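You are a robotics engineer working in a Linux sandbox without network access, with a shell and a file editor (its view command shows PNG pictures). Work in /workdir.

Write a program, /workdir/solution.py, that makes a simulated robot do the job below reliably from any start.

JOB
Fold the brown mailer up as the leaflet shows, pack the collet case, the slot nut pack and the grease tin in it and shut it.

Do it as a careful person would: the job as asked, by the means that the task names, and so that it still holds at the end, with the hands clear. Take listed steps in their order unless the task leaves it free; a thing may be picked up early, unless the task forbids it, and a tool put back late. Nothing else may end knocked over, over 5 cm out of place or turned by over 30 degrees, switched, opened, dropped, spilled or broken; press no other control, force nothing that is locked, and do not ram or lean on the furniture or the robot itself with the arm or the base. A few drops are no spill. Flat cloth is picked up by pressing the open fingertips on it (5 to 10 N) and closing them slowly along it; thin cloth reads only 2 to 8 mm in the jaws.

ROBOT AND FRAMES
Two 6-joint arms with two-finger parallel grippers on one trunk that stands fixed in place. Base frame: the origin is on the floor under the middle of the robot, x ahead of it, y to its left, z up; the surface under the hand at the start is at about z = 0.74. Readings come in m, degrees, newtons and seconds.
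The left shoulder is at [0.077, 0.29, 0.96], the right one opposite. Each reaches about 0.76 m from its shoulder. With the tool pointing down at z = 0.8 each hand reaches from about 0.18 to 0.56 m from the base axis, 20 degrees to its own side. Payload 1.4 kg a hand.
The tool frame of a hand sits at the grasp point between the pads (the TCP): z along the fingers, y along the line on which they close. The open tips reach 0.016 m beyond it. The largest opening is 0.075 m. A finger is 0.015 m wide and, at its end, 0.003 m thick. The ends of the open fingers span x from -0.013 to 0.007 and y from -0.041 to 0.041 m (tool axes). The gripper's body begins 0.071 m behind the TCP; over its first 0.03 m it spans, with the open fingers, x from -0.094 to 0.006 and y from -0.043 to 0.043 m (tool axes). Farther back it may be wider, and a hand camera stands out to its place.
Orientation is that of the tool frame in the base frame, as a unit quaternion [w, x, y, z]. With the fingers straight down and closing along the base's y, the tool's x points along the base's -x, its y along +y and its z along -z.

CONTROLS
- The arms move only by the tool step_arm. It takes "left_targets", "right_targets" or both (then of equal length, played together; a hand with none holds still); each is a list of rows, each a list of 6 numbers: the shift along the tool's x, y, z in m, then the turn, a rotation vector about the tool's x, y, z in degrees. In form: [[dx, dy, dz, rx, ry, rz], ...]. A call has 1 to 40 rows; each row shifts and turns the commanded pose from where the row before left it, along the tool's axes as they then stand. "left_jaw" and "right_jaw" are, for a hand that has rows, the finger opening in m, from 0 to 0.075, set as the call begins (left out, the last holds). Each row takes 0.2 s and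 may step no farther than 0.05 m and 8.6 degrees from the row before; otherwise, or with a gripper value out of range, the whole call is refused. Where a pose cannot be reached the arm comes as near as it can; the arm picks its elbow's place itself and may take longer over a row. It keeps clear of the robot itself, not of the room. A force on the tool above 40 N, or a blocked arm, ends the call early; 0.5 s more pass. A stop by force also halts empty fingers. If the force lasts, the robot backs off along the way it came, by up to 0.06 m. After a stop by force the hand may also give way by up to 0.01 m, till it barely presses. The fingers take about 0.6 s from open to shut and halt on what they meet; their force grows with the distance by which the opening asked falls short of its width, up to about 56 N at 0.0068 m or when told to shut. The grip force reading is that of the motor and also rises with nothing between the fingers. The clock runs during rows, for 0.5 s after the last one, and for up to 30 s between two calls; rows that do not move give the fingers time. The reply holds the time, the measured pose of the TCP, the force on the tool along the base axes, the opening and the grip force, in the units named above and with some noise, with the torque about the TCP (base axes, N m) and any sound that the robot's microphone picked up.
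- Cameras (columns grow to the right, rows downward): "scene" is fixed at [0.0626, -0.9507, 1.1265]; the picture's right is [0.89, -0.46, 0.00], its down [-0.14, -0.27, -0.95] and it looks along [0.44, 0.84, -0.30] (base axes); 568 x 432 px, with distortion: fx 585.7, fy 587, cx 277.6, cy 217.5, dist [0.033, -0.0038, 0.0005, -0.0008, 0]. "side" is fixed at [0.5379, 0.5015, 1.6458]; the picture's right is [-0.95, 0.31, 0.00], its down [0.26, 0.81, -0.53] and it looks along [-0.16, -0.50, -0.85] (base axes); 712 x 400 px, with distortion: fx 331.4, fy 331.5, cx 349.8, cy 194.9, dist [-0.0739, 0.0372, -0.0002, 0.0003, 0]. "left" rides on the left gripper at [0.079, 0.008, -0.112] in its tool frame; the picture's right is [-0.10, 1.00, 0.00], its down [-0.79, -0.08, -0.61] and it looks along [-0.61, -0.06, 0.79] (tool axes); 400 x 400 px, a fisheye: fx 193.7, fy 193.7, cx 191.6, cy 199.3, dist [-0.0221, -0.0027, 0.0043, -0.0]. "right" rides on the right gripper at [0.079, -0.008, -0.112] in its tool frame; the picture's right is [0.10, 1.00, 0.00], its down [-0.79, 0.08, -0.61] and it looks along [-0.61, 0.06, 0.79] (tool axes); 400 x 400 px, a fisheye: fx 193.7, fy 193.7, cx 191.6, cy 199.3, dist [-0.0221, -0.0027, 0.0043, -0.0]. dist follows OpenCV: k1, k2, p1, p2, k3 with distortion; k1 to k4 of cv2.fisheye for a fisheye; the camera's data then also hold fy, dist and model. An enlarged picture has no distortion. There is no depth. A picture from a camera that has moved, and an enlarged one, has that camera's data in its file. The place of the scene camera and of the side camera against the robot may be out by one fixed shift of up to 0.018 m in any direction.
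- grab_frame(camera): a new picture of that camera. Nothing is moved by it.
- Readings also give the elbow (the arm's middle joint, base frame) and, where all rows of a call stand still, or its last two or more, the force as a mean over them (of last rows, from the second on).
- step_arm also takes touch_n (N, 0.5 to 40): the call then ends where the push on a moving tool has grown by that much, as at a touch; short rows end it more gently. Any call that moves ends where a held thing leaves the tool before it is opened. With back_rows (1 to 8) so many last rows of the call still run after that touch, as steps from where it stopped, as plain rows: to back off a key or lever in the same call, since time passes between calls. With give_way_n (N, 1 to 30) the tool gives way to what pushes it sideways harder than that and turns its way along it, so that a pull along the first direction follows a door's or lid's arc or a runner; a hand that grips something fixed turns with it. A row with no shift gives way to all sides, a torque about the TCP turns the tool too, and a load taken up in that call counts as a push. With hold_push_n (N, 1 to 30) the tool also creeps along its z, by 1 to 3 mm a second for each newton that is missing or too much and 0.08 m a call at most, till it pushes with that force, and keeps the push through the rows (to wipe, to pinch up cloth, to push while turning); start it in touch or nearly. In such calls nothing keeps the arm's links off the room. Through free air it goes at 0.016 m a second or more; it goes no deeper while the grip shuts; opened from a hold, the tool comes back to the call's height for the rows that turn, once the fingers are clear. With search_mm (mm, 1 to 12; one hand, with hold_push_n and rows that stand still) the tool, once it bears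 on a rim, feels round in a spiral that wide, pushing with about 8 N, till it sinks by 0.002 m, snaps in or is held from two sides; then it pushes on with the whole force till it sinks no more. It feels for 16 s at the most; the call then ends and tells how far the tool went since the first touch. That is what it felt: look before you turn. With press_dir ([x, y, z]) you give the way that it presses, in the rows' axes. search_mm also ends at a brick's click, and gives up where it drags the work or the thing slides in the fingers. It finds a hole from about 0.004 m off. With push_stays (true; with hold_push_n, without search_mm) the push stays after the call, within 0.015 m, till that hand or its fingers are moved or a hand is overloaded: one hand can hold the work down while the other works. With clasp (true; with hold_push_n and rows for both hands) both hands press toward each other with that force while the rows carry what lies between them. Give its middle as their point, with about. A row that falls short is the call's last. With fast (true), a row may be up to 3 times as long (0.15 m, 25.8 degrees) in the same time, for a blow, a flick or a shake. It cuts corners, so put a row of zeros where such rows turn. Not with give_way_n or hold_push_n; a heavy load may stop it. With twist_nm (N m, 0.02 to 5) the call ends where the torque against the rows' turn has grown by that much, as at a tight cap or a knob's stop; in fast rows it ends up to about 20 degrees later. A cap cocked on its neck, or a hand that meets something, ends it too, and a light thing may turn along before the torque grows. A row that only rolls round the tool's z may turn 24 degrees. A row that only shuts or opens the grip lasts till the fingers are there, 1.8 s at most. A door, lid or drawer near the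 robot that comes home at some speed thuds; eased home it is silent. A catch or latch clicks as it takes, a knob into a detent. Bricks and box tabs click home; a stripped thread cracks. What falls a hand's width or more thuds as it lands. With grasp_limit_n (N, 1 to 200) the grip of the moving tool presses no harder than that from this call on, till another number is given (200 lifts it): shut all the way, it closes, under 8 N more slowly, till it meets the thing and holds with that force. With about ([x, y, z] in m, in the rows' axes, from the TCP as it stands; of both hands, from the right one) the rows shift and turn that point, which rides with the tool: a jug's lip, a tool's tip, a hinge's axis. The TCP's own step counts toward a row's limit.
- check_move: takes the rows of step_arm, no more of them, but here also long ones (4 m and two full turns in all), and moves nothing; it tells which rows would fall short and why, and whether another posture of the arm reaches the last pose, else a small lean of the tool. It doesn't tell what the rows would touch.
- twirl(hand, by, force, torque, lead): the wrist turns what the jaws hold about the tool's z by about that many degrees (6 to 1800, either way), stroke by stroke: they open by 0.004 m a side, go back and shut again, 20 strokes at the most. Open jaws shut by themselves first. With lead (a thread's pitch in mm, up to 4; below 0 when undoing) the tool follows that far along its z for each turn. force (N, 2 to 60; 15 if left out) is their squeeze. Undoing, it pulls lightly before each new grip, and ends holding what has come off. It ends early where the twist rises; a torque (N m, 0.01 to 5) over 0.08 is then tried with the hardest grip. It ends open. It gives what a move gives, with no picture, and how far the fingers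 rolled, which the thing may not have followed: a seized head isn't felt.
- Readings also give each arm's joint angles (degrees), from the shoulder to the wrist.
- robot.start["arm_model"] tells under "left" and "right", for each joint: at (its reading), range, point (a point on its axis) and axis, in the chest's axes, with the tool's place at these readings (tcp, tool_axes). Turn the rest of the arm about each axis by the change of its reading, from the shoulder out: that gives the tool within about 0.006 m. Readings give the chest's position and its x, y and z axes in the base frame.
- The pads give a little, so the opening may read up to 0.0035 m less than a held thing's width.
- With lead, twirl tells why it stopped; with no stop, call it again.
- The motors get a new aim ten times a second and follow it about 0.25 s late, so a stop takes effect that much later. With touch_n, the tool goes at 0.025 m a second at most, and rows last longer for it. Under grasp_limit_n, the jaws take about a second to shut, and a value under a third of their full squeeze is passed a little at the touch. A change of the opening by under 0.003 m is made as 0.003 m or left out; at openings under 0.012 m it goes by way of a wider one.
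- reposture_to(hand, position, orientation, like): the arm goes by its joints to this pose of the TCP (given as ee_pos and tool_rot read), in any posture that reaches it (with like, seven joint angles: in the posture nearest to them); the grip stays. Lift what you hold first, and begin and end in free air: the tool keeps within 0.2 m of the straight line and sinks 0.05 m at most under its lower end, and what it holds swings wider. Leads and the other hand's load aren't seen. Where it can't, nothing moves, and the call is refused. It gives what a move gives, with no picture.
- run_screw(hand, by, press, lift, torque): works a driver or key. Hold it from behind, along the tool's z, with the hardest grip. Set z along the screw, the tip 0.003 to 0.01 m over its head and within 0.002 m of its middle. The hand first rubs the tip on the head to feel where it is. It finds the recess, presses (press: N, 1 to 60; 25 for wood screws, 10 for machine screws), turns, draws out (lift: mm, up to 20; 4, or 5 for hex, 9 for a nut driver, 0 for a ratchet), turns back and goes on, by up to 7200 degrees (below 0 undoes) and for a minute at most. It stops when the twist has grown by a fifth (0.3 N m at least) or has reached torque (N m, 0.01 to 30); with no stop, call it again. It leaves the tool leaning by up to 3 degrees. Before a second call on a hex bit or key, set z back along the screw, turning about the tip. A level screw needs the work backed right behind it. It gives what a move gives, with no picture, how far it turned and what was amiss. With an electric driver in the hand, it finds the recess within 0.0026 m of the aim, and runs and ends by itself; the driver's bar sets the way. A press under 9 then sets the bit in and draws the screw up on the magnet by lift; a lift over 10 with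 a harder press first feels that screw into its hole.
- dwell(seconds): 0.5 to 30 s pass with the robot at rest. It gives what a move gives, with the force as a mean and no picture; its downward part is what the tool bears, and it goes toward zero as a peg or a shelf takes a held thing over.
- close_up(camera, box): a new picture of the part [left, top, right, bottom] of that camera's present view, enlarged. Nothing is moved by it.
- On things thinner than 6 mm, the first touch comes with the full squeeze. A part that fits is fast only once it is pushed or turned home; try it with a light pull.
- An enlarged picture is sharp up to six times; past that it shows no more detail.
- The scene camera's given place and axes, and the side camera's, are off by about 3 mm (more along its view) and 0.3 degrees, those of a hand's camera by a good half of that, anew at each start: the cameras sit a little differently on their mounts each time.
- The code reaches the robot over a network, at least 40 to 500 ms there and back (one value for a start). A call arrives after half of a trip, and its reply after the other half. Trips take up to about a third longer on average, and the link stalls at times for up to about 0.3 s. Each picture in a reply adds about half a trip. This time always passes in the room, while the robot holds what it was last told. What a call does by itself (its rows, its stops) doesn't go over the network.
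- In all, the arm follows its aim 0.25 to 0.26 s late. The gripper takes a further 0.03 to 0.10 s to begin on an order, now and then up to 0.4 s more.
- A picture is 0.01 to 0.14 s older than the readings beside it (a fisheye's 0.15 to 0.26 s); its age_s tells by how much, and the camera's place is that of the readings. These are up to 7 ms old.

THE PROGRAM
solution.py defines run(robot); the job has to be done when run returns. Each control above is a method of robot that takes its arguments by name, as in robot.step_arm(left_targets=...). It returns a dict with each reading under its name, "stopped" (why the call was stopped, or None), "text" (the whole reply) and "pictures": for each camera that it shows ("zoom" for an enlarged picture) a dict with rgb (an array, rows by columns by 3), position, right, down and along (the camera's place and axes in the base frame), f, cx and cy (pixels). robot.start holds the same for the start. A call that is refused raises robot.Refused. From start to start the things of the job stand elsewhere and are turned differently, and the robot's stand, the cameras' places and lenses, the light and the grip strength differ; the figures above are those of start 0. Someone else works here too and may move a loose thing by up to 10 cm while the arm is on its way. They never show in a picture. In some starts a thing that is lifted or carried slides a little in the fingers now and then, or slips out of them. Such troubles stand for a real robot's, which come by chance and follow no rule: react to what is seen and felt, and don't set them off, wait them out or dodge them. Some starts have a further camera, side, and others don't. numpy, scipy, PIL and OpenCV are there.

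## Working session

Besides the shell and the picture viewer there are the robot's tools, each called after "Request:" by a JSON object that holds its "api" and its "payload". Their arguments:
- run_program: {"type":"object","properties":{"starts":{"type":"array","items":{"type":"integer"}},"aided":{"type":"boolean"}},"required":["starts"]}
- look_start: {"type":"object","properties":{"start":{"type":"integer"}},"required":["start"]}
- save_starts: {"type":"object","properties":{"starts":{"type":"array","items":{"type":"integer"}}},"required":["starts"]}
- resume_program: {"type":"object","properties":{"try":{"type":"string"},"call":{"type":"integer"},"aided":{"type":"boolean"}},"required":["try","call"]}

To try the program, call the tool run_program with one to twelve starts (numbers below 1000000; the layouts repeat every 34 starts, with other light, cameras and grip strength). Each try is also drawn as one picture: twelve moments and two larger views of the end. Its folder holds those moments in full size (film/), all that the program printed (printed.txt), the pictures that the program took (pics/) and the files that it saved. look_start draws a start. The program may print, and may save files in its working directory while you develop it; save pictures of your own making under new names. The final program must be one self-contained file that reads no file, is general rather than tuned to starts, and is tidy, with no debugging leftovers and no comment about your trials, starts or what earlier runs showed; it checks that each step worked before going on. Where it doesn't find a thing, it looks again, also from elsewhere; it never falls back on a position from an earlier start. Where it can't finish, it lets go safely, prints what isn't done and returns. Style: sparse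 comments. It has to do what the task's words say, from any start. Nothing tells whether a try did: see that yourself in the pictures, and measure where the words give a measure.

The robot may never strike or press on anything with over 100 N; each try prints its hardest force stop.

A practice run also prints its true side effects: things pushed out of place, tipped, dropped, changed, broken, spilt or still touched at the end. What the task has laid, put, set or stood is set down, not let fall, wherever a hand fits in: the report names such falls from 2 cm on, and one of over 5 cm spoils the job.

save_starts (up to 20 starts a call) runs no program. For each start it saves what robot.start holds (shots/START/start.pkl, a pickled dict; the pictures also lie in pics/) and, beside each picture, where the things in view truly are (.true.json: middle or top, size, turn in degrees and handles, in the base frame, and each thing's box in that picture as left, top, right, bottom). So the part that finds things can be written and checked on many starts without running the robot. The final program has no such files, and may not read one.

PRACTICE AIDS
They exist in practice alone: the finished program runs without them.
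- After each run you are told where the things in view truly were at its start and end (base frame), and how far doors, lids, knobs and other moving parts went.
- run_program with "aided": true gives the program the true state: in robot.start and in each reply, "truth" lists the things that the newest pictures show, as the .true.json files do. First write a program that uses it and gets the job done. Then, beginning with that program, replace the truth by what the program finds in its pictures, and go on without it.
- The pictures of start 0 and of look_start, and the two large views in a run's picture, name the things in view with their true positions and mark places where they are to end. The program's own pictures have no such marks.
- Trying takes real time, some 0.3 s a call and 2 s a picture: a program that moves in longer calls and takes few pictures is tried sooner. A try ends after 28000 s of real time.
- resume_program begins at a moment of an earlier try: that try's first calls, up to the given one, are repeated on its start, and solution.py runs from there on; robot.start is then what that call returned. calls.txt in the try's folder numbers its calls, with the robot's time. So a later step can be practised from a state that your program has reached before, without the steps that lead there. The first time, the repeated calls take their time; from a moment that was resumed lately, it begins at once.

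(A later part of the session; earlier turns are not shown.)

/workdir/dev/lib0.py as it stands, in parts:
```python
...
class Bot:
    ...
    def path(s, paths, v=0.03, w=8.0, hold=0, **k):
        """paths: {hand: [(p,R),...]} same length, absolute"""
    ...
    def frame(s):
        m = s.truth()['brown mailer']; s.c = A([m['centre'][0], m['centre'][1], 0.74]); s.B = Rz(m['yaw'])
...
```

View /workdir/tmp/a.png

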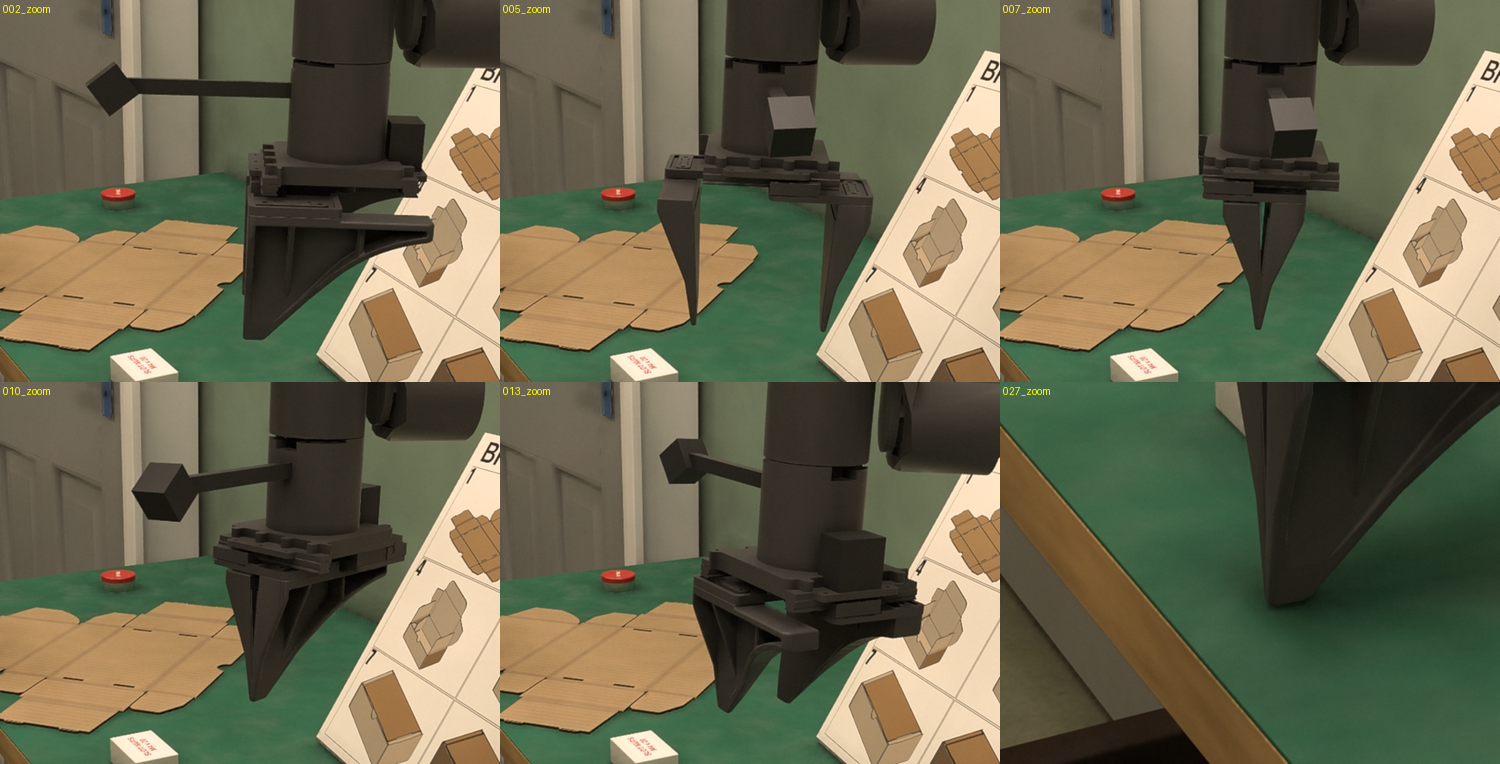

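```bash
cd /workdir; mkdir -p src; cat > src/a_geom.py <<'EOF'
"""Fold the roll-end mailer, pack the three things in it and shut it.

Lengths are in mm and angles in degrees; world z is 0 on the table top.
"""
import cv2
import numpy as np
from scipy.ndimage import map_coordinates
from scipy.spatial.transform import Rotation

A = np.array
TABLE = A([0, 0, 740.])
UP = A([0, 0, 1.])


class Trouble(Exception):
    """A step cannot be finished."""


# ---------------------------------------------------------------- geometry
def sin(a):
    return np.sin(np.radians(a))


def cos(a):
    return np.cos(np.radians(a))


def unit(v):
    return A(v, float) / np.linalg.norm(v)


def wrap(a):
    return (a + 180) % 360 - 180


def rot(v):
    return cv2.Rodrigues(np.radians(A(v, float)))[0]


def rotvec(R):
    return np.degrees(Rotation.from_matrix(R).as_rotvec())


def Rx(a):
    return rot([a, 0, 0])


def Ry(a):
    return rot([0, a, 0])


def Rz(a):
    return rot([0, 0, a])


def aim(z, x):
    """Tool orientation with the fingers along z and the camera toward x."""
    z = unit(z)
    x = unit(x - z * np.dot(x, z))
    return np.c_[x, np.cross(z, x), z]


# ---------------------------------------------------------------- arm kinematics
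LEFT, RIGHT = 1, -1
DOWN = np.diag([-1., 1, -1])
FLANGE = A([[0, 0, 1.], [0, 1, 0], [-1, 0, 0]])
WRIST = A([44, 0, 166.5])
LOW = A([-148, -88, 2, -88, 2, -118.])
HIGH = A([173, 118, 175, 88, 178, 118.])
STIFFNESS = A([80, 80, 80, 10, 10, 10.]) * 1000 * np.pi / 180


def forward(side, q):
    """Tool place and orientation, and a point and the axis of each joint."""
    p = A([60, 300 * side, 220.])
    points, axes = [p], [-side * UP]
    R = Rz(-side * q[0])
    for link, bend in (((20, 0, 0), q[1]), ((0, 0, 264), q[2] - 90), ((245, 0, 60), q[3])):
        p = p + R @ link
        points.append(p)
        axes.append(R[:, 1])
        R = R @ Ry(bend)
    p = p + R[:, 0] * 74
    axes.append(side * R[:, 2])
    R = R @ Rz(side * (q[4] - 90))
    axes.append(-side * R[:, 0])
    R = R @ Rx(-side * q[5]) @ FLANGE
    return p + R @ WRIST, R, A(points + [p, p]), A(axes)


def inverse(side, p, R):
    """Joint angles for a tool pose; out of reach, the third is below its range."""
    w = p - R @ WRIST - [60, 300 * side, 220]
    turn = np.degrees(np.arctan2(w[1], w[0]))
    M = Rz(-turn) @ R @ FLANGE.T
    pitch = np.arctan2(-M[2, 0], M[0, 0])
    r, z = np.hypot(w[0], w[1]) - 20 - 74 * np.cos(pitch), w[2] + 74 * np.sin(pitch)
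    upper, lower = 264, np.hypot(245, 60)
    c = (r * r + z * z - upper ** 2 - lower ** 2) / (2 * upper * lower)
    elbow = np.arccos(np.clip(c, -1, 1))
    q2 = np.arctan2(r, z) - np.arctan2(lower * np.sin(elbow), upper + lower * np.cos(elbow))
    q3 = elbow + np.arctan2(60, 245)
    q = np.degrees([0, q2, q3, pitch - q2 - q3 + np.pi / 2, np.pi / 2 + side * np.arcsin(np.clip(M[1, 0], -1, 1)),
                    -side * np.arctan2(-M[1, 2], M[1, 1])])
    q[0] = -side * turn
    if c > 1:
        q[2] = -100 * (c - 1)
    return q


def leeway(side, p, R):
    """Degrees left to the nearest joint limit or to the stretched arm."""
    q = inverse(side, p, R)
    return min((q - LOW).min(), (HIGH - q).min(), q[2] - 24)
EOF
cat > src/b_model.py <<'EOF'


# ---------------------------------------------------------------- the mailer
# Its frame: u along the length, v toward the lid, z up. L is the end with u < 0.
def _mirror(outline):
    return [(-u, v) for u, v in outline[::-1]]


def _both(outline):
    return outline + _mirror(outline)


def _panels():
    ear = [(90, 57), (136.5, 57), (140, 60.5), (140, 88.5), (115.5, 102.6), (90, 105)]
    wing = [(82, 108.5), (95, 111), (104, 118), (114, 131), (125.8, 154), (125.8, 189), (82, 204.5)]
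    panels = {
        'base': (None, (0, 0), (0, 1), _both([(93.2, -54), (93.2, 54)])),
        'front': ('base', (0, -54), (0, -1), _both([(90, -106.6), (90, -54)])),
        'back': ('base', (0, 54), (0, 1), _both([(90, 54), (90, 107.1)])),
        'lid': ('back', (0, 107.1), (0, 1), _both([(82, 107.1), (82, 211.7)])),
        'tuck': ('lid', (0, 211.7), (0, 1), _both([(77.3, 211.7), (77.3, 240), (74, 248), (68, 254.5), (56, 257.3)]))}
    for end, s in (('L', -1), ('R', 1)):
        for name, parent, crease, outline in (
                ('front ear', 'front', 90, [(u, -v) for u, v in ear[::-1]]),
                ('back ear', 'back', 90, ear),
                ('wing', 'lid', 82, wing),
                ('outer', 'base', 93.2, [(93.2, -55.3), (146.3, -55.3), (146.3, 55.3), (93.2, 55.3)]),
                ('top', 'outer' + end, 146.3, [(146.3, -52), (153.1, -51.6), (153.1, 51.6), (146.3, 52)]),
                ('inner', 'top' + end, 153.1, [(153.1, -51.6), (204.2, -48.3), (204.2, 48.3), (153.1, 51.6)])):
            panels[name + end] = parent, (crease * s, 0), (s, 0), outline if s > 0 else _mirror(outline)
    return panels


# name: parent, point on the crease, way from the crease to the free edge, outline
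PANELS = _panels()
NAMES = list(PANELS)
CREASES = NAMES[1:]
HALF = 1.5


def panel_frames(angles):
    """Rotation and shift that take each panel's flat (u, v, 0) into the mailer's frame."""
    frames = {'base': (np.eye(3), UP * HALF)}
    for name in CREASES:
        parent, (u, v), (du, dv), _ = PANELS[name]
        R, t = frames[parent]
        turn, p = rot(A([dv, -du, 0]) * angles.get(name, 0.)), A([u, v, 0.])
        frames[name] = R @ turn, t + R @ (p - turn @ p)
    return frames
EOF
cat > dev/geo.py <<'EOF'
# offline clearance checks
exec(open('/workdir/src/a_geom.py').read()); exec(open('/workdir/src/b_model.py').read())
np.set_printoptions(precision=1, suppress=True, linewidth=200)
def _box(lo, hi, s):
    g = np.stack(np.meshgrid(*[np.linspace(a, b, max(2, int((b - a) / s) + 1)) for a, b in zip(lo, hi)], indexing='ij'), -1).reshape(-1, 3)
    return g[((abs(g - lo) < 1e-6) | (abs(g - hi) < 1e-6)).any(1)]
def _finger():
    P = []
    for h in list(np.arange(0, 30, 2.5)) + list(np.arange(30, 77, 4)):
        x0 = np.interp(h, [0, 40, 52, 56, 66, 67, 76], [-5, -47, -75, -96, -96, -45, -45]); th = np.interp(h, [0, 25, 62], [3, 8, 22])
        for x in np.linspace(x0, 7, int((7 - x0) / 6) + 2):
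            P += [(x, 0, 16 - h), (x, th, 16 - h)]
        P += [(x0, th / 2, 16 - h), (7, th / 2, 16 - h)]
    return A(P)
FING = _finger()
BODY = np.r_[_box((-94, -43, -84), (6, 43, -60), 9), _box((-94, -16, -106), (-74, 16, -84), 10),
             [(-44 + 30 * cos(a), 30 * sin(a), z) for a in range(0, 360, 30) for z in range(-200, -84, 14)]]
CAM = np.r_[_box((70, -13, -140), (100, 13, -110), 10), [(x, 0, -125) for x in range(-10, 70, 8)]]
def hand(side, p, R, jaw):
    f = FING + [0, jaw / 2, 0]; q = inverse(side, p, R); _, _, pts, ax = forward(side, q)
    d = dict(fp=f, fm=f * [1, -1, 1], body=BODY, cam=CAM + [0, 8 * side, 0]); d = {k: p + v @ R.T for k, v in d.items()}
    d['tip'] = np.r_[d['fp'][FING[:, 2] > 8], d['fm'][FING[:, 2] > 8]]
    d['fp'] = d['fp'][FING[:, 2] <= 8]; d['fm'] = d['fm'][FING[:, 2] <= 8]
    l = unit(pts[4] - pts[3]); o = np.cross(l, ax[3])
    mot = [pts[4] + ax[4] * s + 30 * (l * cos(a) + ax[3] * sin(a)) for a in range(0, 360, 45) for s in (-100, -65, -30)] if 0 else []
    ring = lambda c, e1, e2, r: [c + r * (e1 * cos(a) + e2 * sin(a)) for a in range(0, 360, 45)]
    for s in (35, 65, 100): mot += ring(pts[4] + side * ax[4] * s, l, ax[3], 30)
    for s in (-35, 0, 35): mot += ring(pts[3] + ax[3] * s, l, o, 33)
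    e = unit(pts[3] - pts[2])
    for s in np.linspace(0, 1, 8): mot += ring(pts[2] + (pts[3] - pts[2]) * s, ax[3], np.cross(e, ax[3]), 30)
    d['arm'] = A(mot)
    return d
def pdist(P, name, fr):
    R, t = fr[name]; L = (P - t) @ R; poly = A(PANELS[name][3], float); e = np.roll(poly, -1, 0) - poly
    d = L[:, None, :2] - poly; s = np.clip((d * e).sum(-1) / (e * e).sum(-1), 0, 1)
    dd = np.linalg.norm(d - s[..., None] * e, axis=-1).min(1); ins = ((e[:, 0] * d[..., 1] - e[:, 1] * d[..., 0]) >= 0).all(1)
    return np.hypot(np.where(ins, 0, dd), L[:, 2]) - 1.5
class World:
    def __init__(s, x=380, y=40, yaw=-90): s.c = A([x, y, 0.]); s.B = Rz(yaw)
    def pose(s, P, R, t): return s.c + s.B @ (A(P, float) - R @ t), s.B @ R
    def parts(s, side, P, R, t, jaw): return {k: (v - s.c) @ s.B for k, v in hand(side, *s.pose(P, R, t), jaw).items()}
    def check(s, side, P, R, t, jaw, ang, skip=(), other=None):
        out = [(leeway(side, *s.pose(P, R, t)), 'joint')]; fr = panel_frames(ang); H = s.parts(side, P, R, t, jaw)
        for k, v in H.items():
            if k != 'tip' and (k, 'table') not in skip: out.append((v[:, 2].min(), k + '-table'))
            for n in NAMES:
                if (k, n) in skip or (k == 'tip' and 'tip' in skip) or (k[0] == 'f' and ('f', n) in skip): continue
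                out.append((pdist(v, n, fr).min(), k + '-' + n))
            w = v @ s.B.T + s.c
            if k != 'arm': out.append((np.hypot(np.maximum(w[:, 0] - 130, 0), np.maximum(abs(w[:, 2] - 130) - 20, 0)).min(), k + '-plate'))
        if other is not None:
            from scipy.spatial import cKDTree
            T = cKDTree(np.vstack(list(other.values())))
            for k, v in H.items(): out.append((T.query(v)[0].min(), k + '-other'))
        return sorted(out)
def fmt(o, n=4): return ', '.join(f'{k} {d:.0f}' for d, k in o[:n])
def draw(views, states, size=330):
    rows = []
    for ang, hands in states:
        fr = panel_frames(ang); ims = []
        for az, el in views:
            d = -A([cos(el) * cos(az), cos(el) * sin(az), sin(el)]); r = unit(np.cross(d, UP)); dn = np.cross(d, r); M = A([r, dn, d]); k = size / 520
            im = np.full((size, size, 3), 255, 'u1'); it = []; px = lambda P: (((P - [0, 20, 70]) @ M.T)[:, :2] * k + size / 2).round().astype('i4')
            for n in NAMES:
                P = np.c_[A(PANELS[n][3], float), np.zeros(len(PANELS[n][3]))] @ fr[n][0].T + fr[n][1]
                sh = .75 + .25 * abs(fr[n][0][:, 2] @ unit([.3, -.5, .8])); cv2.fillPoly(im, [px(P)], (int(140 * sh), int(195 * sh), int(235 * sh)))
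            for n in NAMES:
                P = np.c_[A(PANELS[n][3], float), np.zeros(len(PANELS[n][3]))] @ fr[n][0].T + fr[n][1]; cv2.polylines(im, [px(P)], True, (20, 60, 110), 1, cv2.LINE_AA)
            for H, col in zip(hands, ((200, 0, 0), (0, 120, 0))):
                for kk, v in H.items():
                    for p in px(v):
                        if 0 <= p[0] < size and 0 <= p[1] < size: cv2.circle(im, tuple(int(a) for a in p), 1 if kk in ('cam', 'arm') else 0, (0, 0, 255) if kk == 'cam' else col, -1)
            ims.append(im)
        rows.append(np.hstack(ims))
    cv2.imwrite('/workdir/tmp/a.png', np.vstack(rows))
EOF
cat > tmp/t1.py <<'EOF'
exec(open('/workdir/dev/geo.py').read())
import json
ims=[]
c=json.load(open('/workdir/runs/004_start0/pics/002_zoom.json')); print({k:v for k,v in c.items()})
P=A([360,-420,160.]); d=P-[62.6,-950.7,386]; az=np.degrees(np.arctan2(d[1],d[0]))
for f,yaw,jaw in (('002',az-90,75),('005',az,75),('013',az-150,40)):
    c=json.load(open(f'/workdir/runs/004_start0/pics/{f}_zoom.json')); im=cv2.imread(f'/workdir/runs/004_start0/pics/{f}_zoom.png'); c=c.get('camera_data',c)
    for k,v in hand(RIGHT,P,Rz(yaw)@DOWN,jaw).items():
        d=(v+TABLE)/1000-c['position']; z=d@c['along']
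        for x,y in zip(d@c['right']/z*c['f']+c['cx'],d@c['down']/z*c['f']+c['cy']): cv2.circle(im,(int(x),int(y)),1,(0,255,255),-1)
    ims.append(cv2.resize(im,(520,400),interpolation=cv2.INTER_AREA))
cv2.imwrite('/workdir/tmp/a.png',np.hstack(ims))
EOF
python3 tmp/t1.py
```

```text
{'position': [0.0626, -0.9507, 1.1265], 'right': [0.8858, -0.4641, 0.0], 'down': [-0.1405, -0.2681, -0.9531], 'along': [0.4423, 0.8442, -0.3027], 'f': 1244.4, 'cx': 251.3, 'cy': 286.7, 'age_s': 0.095}
```

View /workdir/tmp/a.png

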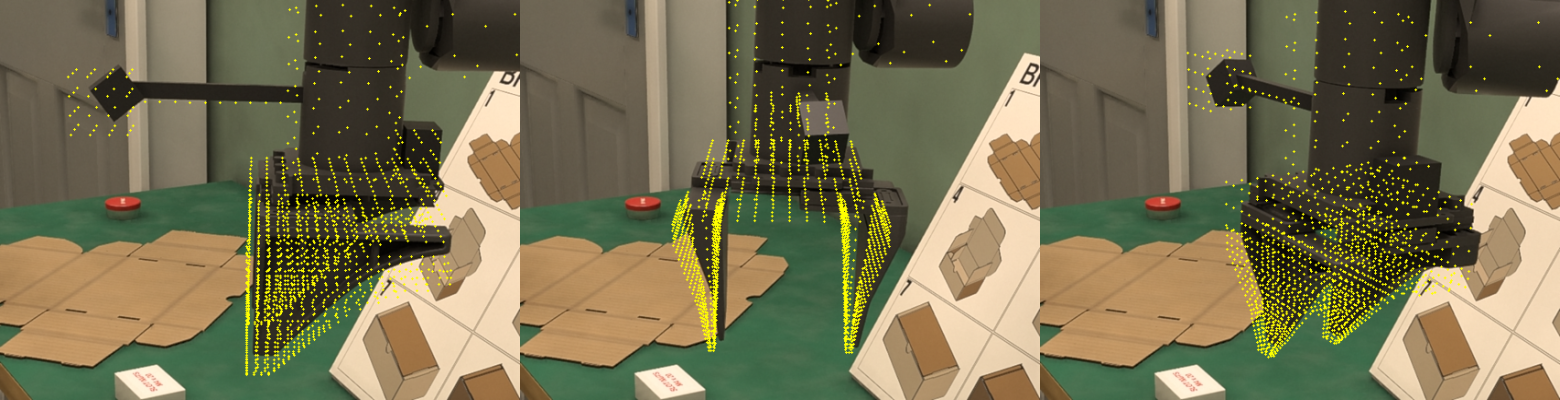

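```bash
cd /workdir; sed -i 's/_box((70, -13, -140), (100, 13, -110), 10)/_box((66, -13, -137), (96, 13, -107), 10)/' dev/geo.py; cat dev/e2.py; cat runs/010_start9/printed.txt | cut -c1-200 | tail -22
cat > tmp/t2.py <<'EOF'
exec(open('/workdir/dev/geo.py').read())
def pose(ang,beta,s,pt=(-110,172)):
    R,t=panel_frames(ang)['wingL']; z=A([cos(beta),sin(beta),0]); x=s*A([sin(beta),-cos(beta),0])
    return R@[*pt,0]+t, R@aim(z,x)
Z=np.zeros(3)
for s in (1,-1):
  for beta in (-20,0,20,40):
    print('cam',s,'beta',beta)
    for th,lam in ((0,0),(30,-8),(60,-15),(90,-20),(115,-20),(140,-25)):
        row=[]
        for phi in (-30,-15,0,15,30,45,60):
            ang=dict(back=th,lid=lam,wingL=phi); P,R=pose(ang,beta,s)
            o=min((World(x,40).check(LEFT,P,R,Z,3,ang,skip=[('f','wingL'),('tip','wingL')])[0] for x in (350,430)))
            row.append(f'{o[0]:4.0f} {o[1][:10]:10s}')
        print('  ',f'{th:3d}',' '.join(row))
EOF
python3 tmp/t2.py
```

```text
def run(robot):
    b = Bot(robot); b.frame(); print(b.ang())
    def at(h, P, R, t, F=(0, 0, 0)): return loaded(h, b.W(*P) - R @ t, R, t, b.B @ A(F, float))
    def now(n): return b.truth().get(n, {}).get('now', -1)
    Rr = Rx(35) @ DOWN
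    b.tip('right', (10, 0, 40), Rr, TIP, jaw=0)
    b.tip('right', (10, 0, 4), Rr, TIP)
    b.path({'right': [at('right', (10, 0, 5), Rr, TIP, (0, 0, -20))]}, hold=3)
    h = 'left'
    R = Rx(-15) @ DOWN; t = A([0, .0375, .016])
    def st(tag): print(tag, b.loc(h, t), np.round(b.B.T @ b.F(h), 1), b.ang()[22:])
    b.tip(h, (-220, 0, 30), R, t, jaw=0.075, hold=2)
    b.path({h: [at(h, (-218, 0, -2), R, t, (0, 0, -4))]}, hold=2); st('down')
    b.path({h: [at(h, (-202, 0, -2), R, t, (6, 0, -3))]}, hold=2, v=.01); st('in')
    for u, z, f in ((-202, 8, 6), (-201, 18, 6), (-198, 28, 5), (-192, 40, 4), (-182, 52, 3), (-170, 64, 3)):
        b.path({h: [at(h, (u, 0, z), R, t, (f, 0, 1))]}, hold=2, v=.01); st(f'up')
    b.tip(h, (-230, 0, 60), R, t, hold=2); st('off')
    if now('left outer wall') + now('left wall top') + now('left inner wall') < 10: return
    R = Rx(-45) @ DOWN; t = A([0, -.003, .016])
    b.tip(h, (-230, 0, 60), R, t, jaw=0, hold=2)
    b.tip(h, (-225, 0, 4), R, t, hold=2)
    b.tip(h, (-190, 0, 4), R, t, hold=2); st('under')
    b.tip(h, (-160, 0, 8), R, t, hold=2); st('under')
    def arc(a, f):
        c, s = np.cos(np.radians(a)), np.sin(np.radians(a))
        return at(h, (-93 - 40 * c - 2 * s, 0, 2 + 40 * s - 2 * c), R, t, (f * s, 0, f * c))
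    for amax in (30, 45, 60, 75, 90, 105, 120):
        b.path({h: [arc(a, 3) for a in np.arange(15, amax + 1, 5)]}, hold=3); st(f'arc{amax}')
        b.path({h: [arc(a, 0) for a in np.arange(amax, 14, -15)]}, hold=3); st('back')
    b.call('grab_frame', camera='right')
    b.call('dwell', seconds=20); st('later')
up [-180.6   -1.8   17.9] [-0.3  0.  -1. ] y-91.0 t0 
up [-177.5   -2.    27.8] [ 0.  -0.1 -0.8] y-91.0 t0 
up [-174.2   -2.2   39. ] [-0.3 -0.2 -0.9] y-91.0 t0 
up [-167.8   -2.2   50.8] [ 0.1  0.3 -0.8] y-91.0 t0 
up [-155.2   -1.3   62.9] [-0.2 -0.2 -0.5] y-91.0 t0 
off [-225.5    4.3   57.7] [ 0.1  0.7 -0.1] y-91.0 t0 
under [-201.1    0.7    3.4] [-7.6  0.6  3.7] y-91.0 t0 
under [-198.4    0.8    3.1] [-19.5  -1.8  11.1] y-91.0 t0 
  stopped: stopped in row 3 (right hand): the force on the tool passed its limit at 40 N (the readings are from after the stop); the commanded pose is now the measured one
arc45 [-198.8    1.1    4.2] [-0.1  0.3 -0.3] -91.0 t0 
back [-126.3   -0.1   14.7] [ 0.2 -0.9  0.6] -91.0 t0 
arc60 [-103.3    2.6   43.1] [-0.5  1.2 -1. ] -91.0 t0 
back [-124.5   -1.6   15.2] [ 0.1 -0.7  0.6] -91.0 t0 
arc75 [-94.1  -0.5  46.5] [-0.3  0.8 -0.6] -91.0 t0 
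back [-125.4   -1.5   14.5] [ 0.1 -0.8  0.6] -91.0 t0 
arc90 [-84.3  -0.6  47.8] [-0.4  1.  -0.6] -91.0 t0 
back [-125.6   -2.2   13.8] [ 0.1 -1.1  0.5] -91.0 t0 
arc105 [-75.4  -1.2  45.7] [ 0.   0.5 -0.2] -91.0 t0 
back [-126.7   -0.8   14.5] [ 0.4 -0.8  0.8] -91.0 t0 
arc120 [-67.6   0.2  44.2] [-0.2 -0.4  0.5] -91.0 t0 
back [-125.5   -1.2   13.7] [ 0.2 -0.8  1. ] -91.0 t0 
later [-126.1    0.2   13.5] [ 0.2 -0.7  0.6] -91.0 t0 
cam 1 beta -20
     0 -252 joint      -241 joint      -222 joint      -183 joint      -156 joint      -143 joint      -142 joint     
    30 -234 joint      -208 joint      -168 joint      -115 joint       -79 joint       -61 joint       -55 joint     
    60 -183 joint      -145 joint       -91 joint       -31 joint        10 tip-lid      10 tip-lid      10 tip-lid   
    90 -104 joint       -60 joint         8 joint        10 tip-lid      10 tip-lid      10 tip-lid      10 tip-lid   
   115  -29 joint        -6 joint        10 tip-lid      10 tip-lid      10 tip-lid       5 joint         2 joint     
   140  -24 joint        -5 joint        10 tip-lid       4 joint       -46 joint       -73 joint       -78 joint     
cam 1 beta 0
     0 -177 joint      -157 joint      -168 joint       -75 joint       -64 joint       -61 joint       -65 joint     
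    30 -179 joint      -148 joint      -135 joint         8 joint        11 tip-lid      11 tip-lid      11 tip-lid   
    60 -155 joint      -117 joint      -125 joint        11 tip-lid      11 tip-lid      11 tip-lid      11 tip-lid   
    90 -107 joint      -118 joint      -146 joint        11 tip-lid      11 tip-lid      11 tip-lid      11 tip-lid   
   115  -68 joint       -62 joint      -161 joint       -28 joint       -41 joint       -55 joint       -63 joint     
   140  -61 joint       -60 joint      -174 joint       -76 joint       -85 joint       -93 joint       -96 joint     
cam 1 beta 20
     0 -140 body-table -128 arm-table   -42 body-table  -19 body-table    5 body-table    9 tip-lid       9 tip-lid   
    30 -108 joint       -98 arm-table   -21 joint         6 cam-innerL    9 tip-lid       9 tip-lid       9 tip-lid   
    60 -108 joint       -62 joint       -49 joint       -15 joint         6 joint         9 tip-lid       9 tip-lid   
    90  -90 joint       -89 joint       -79 joint       -56 joint       -42 joint       -38 joint       -36 joint     
   115 -113 joint      -116 joint      -108 joint       -91 joint       -84 joint       -85 joint       -88 joint     
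   140 -142 joint      -140 joint      -130 joint      -115 joint      -106 joint      -103 joint      -102 joint     
cam 1 beta 40
     0 -159 arm-table   -99 arm-table   -42 body-table  -22 body-table   -1 body-table   10 tip-lid      10 tip-lid   
    30 -151 arm-table   -99 arm-table   -34 arm-table   -15 joint         1 joint        10 tip-lid      10 tip-lid   
    60 -126 arm-table   -89 arm-table   -55 joint       -45 joint       -35 joint       -27 joint       -18 joint     
    90  -91 arm-table   -79 joint       -79 joint       -75 joint       -72 joint       -71 joint       -70 joint     
   115  -95 joint      -101 joint      -101 joint       -99 joint       -97 joint       -96 joint       -96 joint     
   140 -119 joint      -121 joint      -119 joint      -115 joint      -117 arm-table  -127 arm-table  -137 arm-table 
cam -1 beta -20
     0 -185 joint      -166 joint      -141 joint      -106 joint       -80 joint       -67 joint       -65 joint     
    30 -182 joint      -147 joint      -103 joint       -52 joint       -33 joint       -50 joint       -61 joint     
    60 -152 joint      -107 joint       -50 joint        -6 joint       -33 joint       -51 joint       -62 joint     
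    90  -99 joint       -48 joint         9 tip-lid      -5 joint       -33 joint       -51 joint       -61 joint     
   115  -35 joint         7 joint         9 tip-lid      -5 joint       -33 joint       -48 joint       -59 joint     
   140    9 tip-lid       9 tip-lid       9 tip-lid      -6 joint       -49 joint       -70 joint       -76 joint     
cam -1 beta 0
     0 -138 body-table  -88 joint      -131 joint       -58 joint       -60 joint       -55 joint       -51 joint     
    30 -125 joint       -94 joint      -143 joint       -58 joint       -60 joint       -55 joint       -51 joint     
    60 -123 joint       -92 joint      -151 joint       -58 joint       -60 joint       -56 joint       -52 joint     
    90 -108 joint      -130 joint      -160 joint       -60 joint       -61 joint       -59 joint       -56 joint     
   115  -65 joint       -58 joint      -167 joint       -61 joint       -62 joint       -62 joint       -68 joint     
   140  -42 joint       -28 arm-table  -174 joint       -68 joint       -74 joint       -79 joint       -82 joint     
cam -1 beta 20
     0 -172 arm-table  -115 arm-table   -42 body-table  -27 body-table  -26 joint       -35 joint       -39 joint     
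    30 -164 arm-table  -118 arm-table   -42 arm-table   -14 body-table  -28 joint       -36 joint       -41 joint     
    60 -143 arm-table  -111 arm-table   -59 arm-table   -31 joint       -30 joint       -40 joint       -45 joint     
    90  -82 joint       -97 arm-table   -78 joint       -60 joint       -52 joint       -51 joint       -52 joint     
   115 -108 joint      -111 joint       -97 joint       -81 arm-table   -75 joint       -75 joint       -76 joint     
   140 -136 joint      -131 joint      -112 joint      -116 arm-table  -123 arm-table  -131 arm-table  -140 arm-table 
cam -1 beta 40
     0 -127 arm-table   -83 arm-table   -42 body-table  -37 body-table  -29 body-table  -21 joint       -30 joint     
    30 -147 arm-table  -105 arm-table   -56 arm-table   -29 joint       -17 body-table  -25 joint       -35 joint     
    60 -150 arm-table  -123 arm-table   -86 arm-table   -51 joint       -44 joint       -38 joint       -41 joint     
    90 -145 arm-table  -133 arm-table  -114 arm-table   -92 arm-table   -69 arm-table   -65 joint       -64 joint     
   115 -117 arm-table  -127 arm-table  -133 arm-table  -129 arm-table  -125 arm-table  -122 arm-table  -121 arm-table 
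   140 -103 joint      -113 arm-table  -137 arm-table  -154 arm-table  -163 arm-table  -170 arm-table  -177 arm-table 
```

```bash
cd /workdir; cat > src/c_robot.py <<'EOF'


# ---------------------------------------------------------------- the arms
BACKLASH = A([.16, .04, 0, .03, .08, .03])
SAG = A([0, .04, .085, .34, .3, 0]) * 9.8e-3
BENCH = A([380, 0, 0.])
TIP = A([0, 0, 16.])
NO_FORCE = np.zeros(3)


def true_pose(side, q, way, fix):
    """Where the tool is at joint readings q; fix holds joint, base and wrist offsets."""
    p, R, points, axes = forward(side, q)
    weight = np.zeros(6)
    for centre, kg, last in (((points[1] + points[2]) / 2, 1.5, 2), ((points[2] + points[3]) / 2, 1., 3),
                             (points[4], .8, 4), (p - R @ [30, 0, 90], .6, 6)):
        lever = centre - points[:last]
        weight[:last] += kg * (axes[:last, 1] * lever[:, 0] - axes[:last, 0] * lever[:, 1])
    p, R = forward(side, q + fix[:6] + SAG * weight - BACKLASH * way)[:2]
    tilt = rot(fix[9:12])
    return BENCH + tilt @ (p + R @ fix[12:15] - BENCH) + fix[6:9], tilt @ R @ rot(fix[15:])


class Arm:
    """One arm: its calibration, its joint friction and the pose last commanded."""

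    def __init__(self, name, side, reading):
        self.name, self.side = name, side
        self.fix = np.zeros(18)
        self.tips = np.zeros(3)
        self.lag = {1: A([.22, .55, .55, .3, .55, .43]), -1: A([.22, 1.05, .3, .65, .38, .5])}
        self.way = np.zeros(6)
        self.q = None
        self.read(reading)
        self.jaw = self.width
        self.reset()

    def read(self, reading):
        w, x, y, z = reading[self.name + '_tool_rot']
        self.shown = A(reading[self.name + '_ee_pos']) * 1000 - TABLE, Rotation.from_quat([x, y, z, w]).as_matrix()
        self.q = inverse(self.side, *self.shown)
        self.width = reading[self.name + '_width'] * 1000
        self.force = A(reading.get(self.name + '_mean force', reading[self.name + '_wrist_force']))

    def reset(self):
        self.sent, self.goal, self.trim = self.shown, self.q, np.zeros(6)
        self.push = NO_FORCE

    def pose(self, q=None):
        p, R = true_pose(self.side, self.q if q is None else q, self.way, self.fix)
        return p + R @ self.tips, R

    def point(self, at=TIP):
        p, R = self.pose()
        return p + R @ at

    def solve(self, p, R):
        """Joint readings at which the tool truly has this pose."""
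        pa, Ra = p, R
        for _ in range(3):
            q = inverse(self.side, pa, Ra)
            pt, Rt = self.pose(q)
            pa, Ra = pa + p - pt, R @ Rt.T @ Ra
        return inverse(self.side, pa, Ra)

    def row(self, q, at=TIP, push=NO_FORCE):
        """Command that brings the joints to q against their friction, while the tool point pushes."""
        step = q - self.goal
        turned = (abs(step) > .06) & (np.sign(step) != self.way)
        self.way = np.where(turned, np.sign(step), self.way)
        self.trim = np.where(turned, 0, self.trim)
        self.goal, self.push = q, push
        p, R, points, axes = forward(self.side, q)
        load = np.cross(axes, p + R @ at - points) @ push / STIFFNESS
        lead = np.where(self.way > 0, self.lag[1], self.lag[-1]) * self.way
        return forward(self.side, np.clip(q + load + lead + self.trim, LOW - 1, HIGH + 1))[:2]


class Pose:
    """The tool point `at` (tool axes) at `place` with orientation R, pushing with `push` newtons."""

    def __init__(self, place, R, at=TIP, push=NO_FORCE):
        self.place, self.R, self.at, self.push = A(place, float), R, A(at, float), A(push, float)

    def tool(self):
        return self.place - self.R @ self.at, self.R


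class Rig:
    """Both arms, moved along true world poses."""

    def __init__(self, robot):
        self.robot = robot
        self.left, self.right = Arm('left', LEFT, robot.start), Arm('right', RIGHT, robot.start)
        self.arms = self.left, self.right
        self.reading = robot.start

    def call(self, control, **arguments):
        reply = getattr(self.robot, control)(**arguments)
        if 'left_ee_pos' in reply:
            self.reading = reply
            for arm in self.arms:
                arm.read(reply)
        return reply

    def send(self, poses, jaws=None, **options):
        """Play lists of commanded poses, one list for each arm; False if the robot stopped short."""
        poses = {arm: list(seq) for arm, seq in poses.items()}
        count = max(map(len, poses.values()))
        rows, at = {arm: [] for arm in poses}, {arm: arm.sent for arm in poses}
        for i in range(count):
            steps = {arm: seq[min(i, len(seq) - 1)] for arm, seq in poses.items()}
            n = max(1 + int(max(np.linalg.norm(p - at[arm][0]) / 48, np.linalg.norm(rotvec(at[arm][1].T @ R)) / 8.3))
                    for arm, (p, R) in steps.items())
            for arm, (p, R) in steps.items():
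                p0, R0 = at[arm]
                turn = rotvec(R0.T @ R) / n
                rows[arm] += [np.r_[(R0 @ rot(turn * k)).T @ (p - p0) / n / 1000, turn].tolist() for k in range(n)]
                at[arm] = p, R
        for arm, jaw in (jaws or {}).items():
            arm.jaw = float(np.clip(jaw, 0, 75))
            options[arm.name + '_jaw'] = arm.jaw / 1000
        for first in range(0, max(map(len, rows.values())), 40):
            targets = {arm.name + '_targets': seq[first:first + 40] for arm, seq in rows.items()}
            if self.call('step_arm', **targets, **options)['stopped']:
                for arm in poses:
                    arm.reset()
                return False
        for arm in poses:
            arm.sent = at[arm]
        return True

    def line_rows(self, arm, waypoints, speed, count=None):
        rows = []
        (p0, R0), push0 = arm.pose(arm.goal), arm.push
        for i, goal in enumerate(waypoints):
            start, turn = p0 + R0 @ goal.at, rotvec(R0.T @ goal.R)
            n = count[i] if count else self.steps(start, R0, goal, speed)
            for s in np.arange(1, n + 1) / n:
                R = R0 @ rot(turn * s)
                q = arm.solve(start + (goal.place - start) * s - R @ goal.at, R)
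                if min((q - LOW).min(), (HIGH - q).min()) < -4:
                    raise Trouble(f'the {arm.name} arm cannot reach')
                rows.append(arm.row(q, goal.at, push0 + (goal.push - push0) * s))
            (p0, R0), push0 = goal.tool(), goal.push
        return rows

    @staticmethod
    def steps(start, R, goal, speed):
        turn = np.linalg.norm(rotvec(R.T @ goal.R))
        return 1 + int(max(np.linalg.norm(goal.place - start) / (speed * .2), turn / min(6, 2 + speed / 25)))

    def move(self, arm, *waypoints, speed=100, jaw=None, rest=1, **options):
        """Straight lines through the waypoints at `speed` mm a second."""
        rows = self.line_rows(arm, waypoints, speed) or [arm.sent]
        return self.send({arm: rows + rows[-1:] * rest}, None if jaw is None else {arm: jaw}, **options)

    def swing(self, goals, jaws=None, rest=1):
        """Joint-wise move through free air to one pose for each arm."""
        poses = {}
        for arm, goal in goals.items():
            q0, (p, R) = arm.goal, goal.tool()
            q1 = arm.solve(p, R)
            n = 1 + int(max(abs(q1 - q0).max() / 7, np.linalg.norm(p - arm.pose(q0)[0]) / 35))
            rows = [arm.row(q0 + (q1 - q0) * s) for s in np.arange(1, n + 1) / n]
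            poses[arm] = rows + rows[-1:] * rest
        return self.send(poses, jaws)

    def settle(self, arm, within=1.):
        """Take out what joint friction has left of the error, in free air."""
        for _ in range(3):
            goal = arm.goal
            error = goal - arm.q
            if np.linalg.norm(arm.pose(goal)[0] - arm.pose()[0]) < within or abs(error).max() > 3:
                return
            short = np.sign(error) == arm.way
            arm.trim = arm.trim + np.where(short, error, 0)
            arm.goal = np.where(short | (abs(error) < .12), goal, arm.q)
            self.send({arm: [arm.row(goal)] * 2})

    def learn_lag(self, arm):
        """After a move through free air, see how far each joint trails its command."""
        behind = (inverse(arm.side, *arm.sent) - arm.q) * arm.way
        for way, lag in arm.lag.items():
            lag += np.where(arm.way == way, np.clip(behind - lag, -.6, .6) * .25, 0)

    def grip(self, arm, jaw, rows=4, **options):
        return self.send({arm: [arm.sent] * rows}, {arm: jaw}, **options)

    def wait(self, seconds):
        self.call('dwell', seconds=seconds)
EOF
cat > tmp/cal4.py <<'EOF'
import sys; sys.path.insert(0,'/workdir/tmp')
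import pickle
for f in ('a_geom','b_model','c_robot'): exec(open(f'/workdir/src/{f}.py').read())
from scipy.optimize import least_squares
np.set_printoptions(precision=2, suppress=True, linewidth=200)
V=pickle.load(open('runs/016_start9/views.pkl','rb')); res=pickle.load(open('tmp/cal1.pkl','rb')); out={}
for h,side in (('left',1),('right',-1)):
    D=[];prev=None
    for v,(x,n,n2) in zip(V,res):
        if v['h']!=h: continue
        a=Arm(h,side,v['last']); p,R=a.shown; c=v['pic']['position']*1000-TABLE
        pt=c+x[:3]+rot(x[3:])@(p-c); Rt=rot(x[3:])@R
        D.append((a.q,np.sign(a.q-prev) if prev is not None else np.zeros(6),pt,Rt)); prev=a.q
    pri=A([1.5]*6+[4]*3+[1]*3+[2]*3+[1]*3)
    def f(x,D):
        r=[]
        for q,w,pt,Rt in D:
            p,R=true_pose(side,q,w,x); r+=[(p-pt)/.5,rotvec(R@Rt.T)/.1]
        return np.r_[np.concatenate(r),x/pri]
    for n in (3,5,8,12,45):
        x=least_squares(f,np.zeros(18),args=(D[:n],)).x; r=f(x,D)[:-18].reshape(-1,6)*[.5,.5,.5,.1,.1,.1]
        print(h,n,np.sqrt((r**2).mean(0)))
    print(x); out[h]=x
pickle.dump(out,open('/workdir/tmp/fix9.pkl','wb'))
EOF
python3 tmp/cal4.py
```

```text
left 3 [0.98 0.8  0.96 0.14 0.1  0.09]
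left 5 [0.75 0.78 0.75 0.12 0.12 0.09]
left 8 [0.62 0.7  0.57 0.12 0.09 0.09]
left 12 [0.56 0.62 0.46 0.1  0.08 0.09]
left 45 [0.43 0.56 0.43 0.1  0.08 0.09]
[-0.18  0.1   0.27 -0.    0.79  1.38  3.05 -1.54  1.88  0.08 -0.94 -0.4  -0.92 -0.1  -1.1  -0.17  0.03 -0.59]
right 3 [1.88 0.73 0.98 0.22 0.16 0.19]
right 5 [0.89 0.64 0.54 0.16 0.12 0.13]
right 8 [0.97 0.61 0.54 0.13 0.12 0.13]
right 12 [0.69 0.63 0.41 0.1  0.12 0.12]
right 45 [0.61 0.57 0.42 0.1  0.09 0.12]
[ 0.24  0.29  0.08 -0.3   1.33 -2.18  3.86  3.58  3.21 -0.09 -0.97  0.15  0.38  1.39 -0.74 -0.04  0.13 -1.24]
```

```bash
cd /workdir; cat >> src/a_geom.py <<'EOF'


def lean(toward, tilt, camera):
    """Fingers down, the wrist tilted toward one compass angle and the camera turned toward another."""
    return rot(tilt * A([-sin(toward), cos(toward), 0])) @ Rz(camera + 180) @ DOWN
EOF
cat >> dev/geo.py <<'EOF'
def search(side, items, x0, free=(0, 1, 2), xs=(350, 430), cap=15, n=250, seed=0, y=40):
    """items: list of (P, at, jaw, ang, skip, other); one orientation for all"""
    rng = np.random.default_rng(seed)
    def score(x):
        R = lean(*x); o = []
        for P, at, jaw, ang, skip, oth in items:
            for k, xc in enumerate(xs):
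                w = World(xc, y)
                if k == 0: o += w.check(side, P, R, at, jaw, ang, skip, oth)[:3]
                else: o.append((leeway(side, *w.pose(P, R, at)), 'joint'))
        o.sort(); return -np.log(sum(np.exp(-min(d, 60) / 3) for d, _ in o)) * 3, o
    x = A(x0, float); best, bo = score(x)
    for i in range(n):
        t = x.copy(); t[list(free)] += rng.normal(size=len(free)) * rng.choice([3, 10, 30]); t[1] = abs(t[1]); s, o = score(t)
        if s > best: x, best, bo = t, s, o
    return x.round(), fmt(bo, 5)
TIP = A([0, 0, 16.])
EOF
cat > tmp/t3.py <<'EOF'
exec(open('/workdir/dev/geo.py').read())
Z=np.zeros(3); w=World(350,40)
def pose(th,lam,phi,beta):
    ang=dict(back=th,lid=lam,wingL=phi); R,t=panel_frames(ang)['wingL']; z=A([cos(beta),sin(beta),0]); x=A([sin(beta),-cos(beta),0])
    return ang,R@[-88,158,0]+t, R@aim(z,x)
path=[(0,0,35,12),(10,0,30,8),(30,-8,25,0),(60,-15,22,-5),(85,-20,18,-12),(110,-25,14,-20),(140,-30,8,-24)]
sk=[('f','wingL'),'tip']; items=[]
for p in path:
    ang,P,R=pose(*p)
    print(p,[fmt(World(x,40).check(LEFT,P,R,TIP,5,ang,skip=sk),3) for x in (350,430)], inverse(LEFT,*w.pose(P,R,TIP)))
    items.append(((0,-15,3),TIP,0,ang,[('tip','base'),('f','base'),('f','table')][0:1]+[('fp','table'),('fm','table'),('f','base')],w.parts(LEFT,P,R,TIP,5)))
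for R,nm in ((lean(-45,45,-90),'a'),(lean(-30,40,-90),'b'),(lean(-60,45,-60),'c'),(lean(-50,45,-70),'d')):
    print(nm,[fmt(w.check(RIGHT,it[0],R,TIP,0,it[3],it[4],it[5]),2) for it in items[::3]], [leeway(RIGHT,*World(x,40).pose(items[0][0],R,TIP)) for x in (350,430)])
# lid holder vs lifting hand
for R in (lean(180,15,-90),lean(180,55,-90)):
    at=A([0,37.5,16]); P=(-130,170,1); print('lift',[fmt(World(x,40).check(LEFT,P,R,at,75,{},['tip']),2) for x in (350,430)])
    o=w.parts(LEFT,P,R,at,75)
    for Rh in (lean(-45,40,-90),lean(-50,45,-70)):
        print('   hold',[fmt(World(x,40).check(RIGHT,(20,165,3),Rh,TIP,0,{},['tip',('f','lid'),('fp','table'),('fm','table')],o),2) for x in (350,430)])
EOF
python3 tmp/t3.py
```

```text
(0, 0, 35, 12) ['fp-table 4, body-table 12, fm-table 12', 'fp-table 4, body-table 12, fm-table 12'] [ 2.4 58.5 90.   8.2 37.7 20.3]
(10, 0, 30, 8) ['fm-lid 14, fp-lid 14, fp-table 19', 'fm-lid 14, fp-lid 14, fp-table 19'] [ 1.4 56.4 94.   1.9 31.6 16. ]
(30, -8, 25, 0) ['fm-lid 15, fp-lid 15, joint 23', 'fm-lid 15, fp-lid 15, joint 23'] [ 0.9 53.7 92.7  9.8 25.4  2. ]
(60, -15, 22, -5) ['fm-lid 13, fp-lid 13, joint 21', 'fm-lid 13, fp-lid 13, joint 21'] [  1.1  39.9 111.7  -5.5  23.1  -9.9]
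(85, -20, 18, -12) ['fp-lid 11, fm-lid 11, joint 20', 'fp-lid 11, fm-lid 11, joint 20'] [  1.8  29.5 123.8  -7.5  22.5 -28.5]
(110, -25, 14, -20) ['fp-lid 9, fm-lid 9, joint 24', 'fp-lid 9, fm-lid 9, joint 24'] [  3.9  18.8 137.7 -12.1  26.3 -46.2]
(140, -30, 8, -24) ['fp-lid 8, fm-lid 8, joint 16', 'fp-lid 8, fm-lid 8, fm-tuck 23'] [  6.2  16.1 158.9 -41.4  29.4 -60.8]
a ['fm-front 23, fp-front 24', 'fm-front 23, fp-front 24', 'fp-lid -1, fm-lid -1'] [np.float64(40.70126899425841), np.float64(56.340115394744956)]
b ['fm-front 27, fp-front 28', 'fm-front 27, fm-lid 28', 'fp-lid -1, body-lid -1'] [np.float64(47.40502225404491), np.float64(65.42949739143305)]
c ['fp-front 19, cam-table 22', 'fp-front 19, cam-table 22', 'body-lid -1, fm-lid -1'] [np.float64(46.46302459476624), np.float64(59.524731887236044)]
d ['cam-table 21, fp-front 22', 'cam-table 21, fp-front 22', 'fm-lid -1, body-lid -1'] [np.float64(42.901936238104014), np.float64(57.48218400956395)]
lift ['fp-table 9, fp-wingL 10', 'joint -71, fp-table 9']
   hold ['body-wingR 36, fm-wingR 36', 'joint 35, body-wingR 36']
   hold ['cam-outerR 18, cam-table 21', 'cam-outerR 18, cam-table 21']
lift ['fp-table 3, fp-wingL 12', 'joint -63, fp-table 3']
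   hold ['body-wingR 36, fm-wingR 36', 'joint 35, body-wingR 36']
   hold ['cam-outerR 18, cam-table 21', 'cam-outerR 18, cam-table 21']
```

```bash
cd /workdir; cat > tmp/t3.py <<'EOF'
exec(open('/workdir/dev/geo.py').read())
Z=np.zeros(3); w=World(350,40)
def pose(th,lam,phi,beta):
    ang=dict(back=th,lid=lam,wingL=phi); R,t=panel_frames(ang)['wingL']; z=A([cos(beta),sin(beta),0]); x=A([sin(beta),-cos(beta),0])
    return ang,R@[-88,158,0]+t, R@aim(z,x)
path=[(140,-30,8,-24),(140,-20,8,-24)]
for P0 in ((0,-30,3),(30,-25,3)):
    items=[]
    for p in path:
        ang,P,R=pose(*p)
        items.append((P0,TIP,0,ang,[('tip','base'),('fp','table'),('fm','table'),('f','base')],w.parts(LEFT,P,R,TIP,5)))
    print(P0,search(RIGHT,items,(-80,40,-70),n=80))
at=A([0,37.5,16])
for x in (350,400,430):
  for ty in (0,15,25,35):
    print(x,ty,[fmt(World(x,40).check(LEFT,(-130,165,1),Rx(ty)@lean(180,t,-90),at,75,{},['tip',('fp','table'),('fp','wingL')]),2) for t in (15,50)])
EOF
time python3 tmp/t3.py
```

```text
(0, -30, 3) (array([-105.,   50.,  -10.]), 'fp-front 8, fp-front 8, body-front earL 9, body-front earL 9, arm-other 10')
(30, -25, 3) (array([ -66.,   55., -155.]), 'body-wingR 6, body-front 8, body-front 8, fm-front 8, fm-front 8')
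350 0 ['joint 26, fm-lid 27', 'joint 35, body-table 46']
350 15 ['fm-lid 24, fm-table 27', 'joint 38, body-table 43']
350 25 ['fm-lid 21, fm-table 24', 'joint 39, body-table 39']
350 35 ['fm-lid 18, fm-table 21', 'cam-innerL 20, cam-table 21']
400 0 ['joint -42, fm-lid 27', 'joint -32, body-table 46']
400 15 ['fm-lid 24, fm-table 27', 'joint 38, body-table 43']
400 25 ['fm-lid 21, fm-table 24', 'joint 39, body-table 39']
400 35 ['fm-lid 18, fm-table 21', 'cam-innerL 20, cam-table 21']
430 0 ['joint -67, fm-lid 27', 'joint -57, body-table 46']
430 15 ['joint 17, fm-lid 24', 'joint 20, body-table 43']
430 25 ['fm-lid 21, fm-table 24', 'joint 39, body-table 39']
430 35 ['fm-lid 18, fm-table 21', 'cam-innerL 20, cam-table 21']
real	0m5.760s
user	0m5.924s
sys	0m0.036s
```

```bash
cd /workdir; cat > tmp/t3.py <<'EOF'
exec(open('/workdir/dev/geo.py').read())
Z=np.zeros(3); w=World(350,40)
def pose(th,lam,phi,beta):
    ang=dict(back=th,lid=lam,wingL=phi); R,t=panel_frames(ang)['wingL']; z=A([cos(beta),sin(beta),0]); x=A([sin(beta),-cos(beta),0])
    return ang,R@[-88,158,0]+t, R@aim(z,x)
path=[(140,-30,8,-24),(140,-22,8,-24)]
for P0 in ((10,-42,3),(50,-42,3)):
    items=[]
    for p in path:
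        ang,P,R=pose(*p)
        items.append((P0,TIP,0,ang,[('tip','base'),('tip','front'),('fp','table'),('fm','table'),('f','base'),('f','front')],w.parts(LEFT,P,R,TIP,5)))
    for x0 in ((-80,40,-70),(-60,50,-150)): print(P0,search(RIGHT,items,x0,n=120))
EOF
time python3 tmp/t3.py
```

```text
(10, -42, 3) (array([-74.,  38.,  -8.]), 'body-lid 17, body-tuck 19, arm-other 21, arm-other 25, body-lid 30')
(10, -42, 3) (array([ -68.,   54., -145.]), 'body-wingR 11, body-table 12, body-table 12, body-front 13, body-front 13')
(50, -42, 3) (array([-89.,  38.,  -8.]), 'body-lid 20, arm-other 23, body-tuck 24, body-plate 30, body-lid 31')
(50, -42, 3) (array([ -72.,   52., -149.]), 'joint 14, joint 14, body-wingR 15, body-plate 15, body-plate 15')
real	0m14.917s
user	0m15.077s
sys	0m0.040s
```

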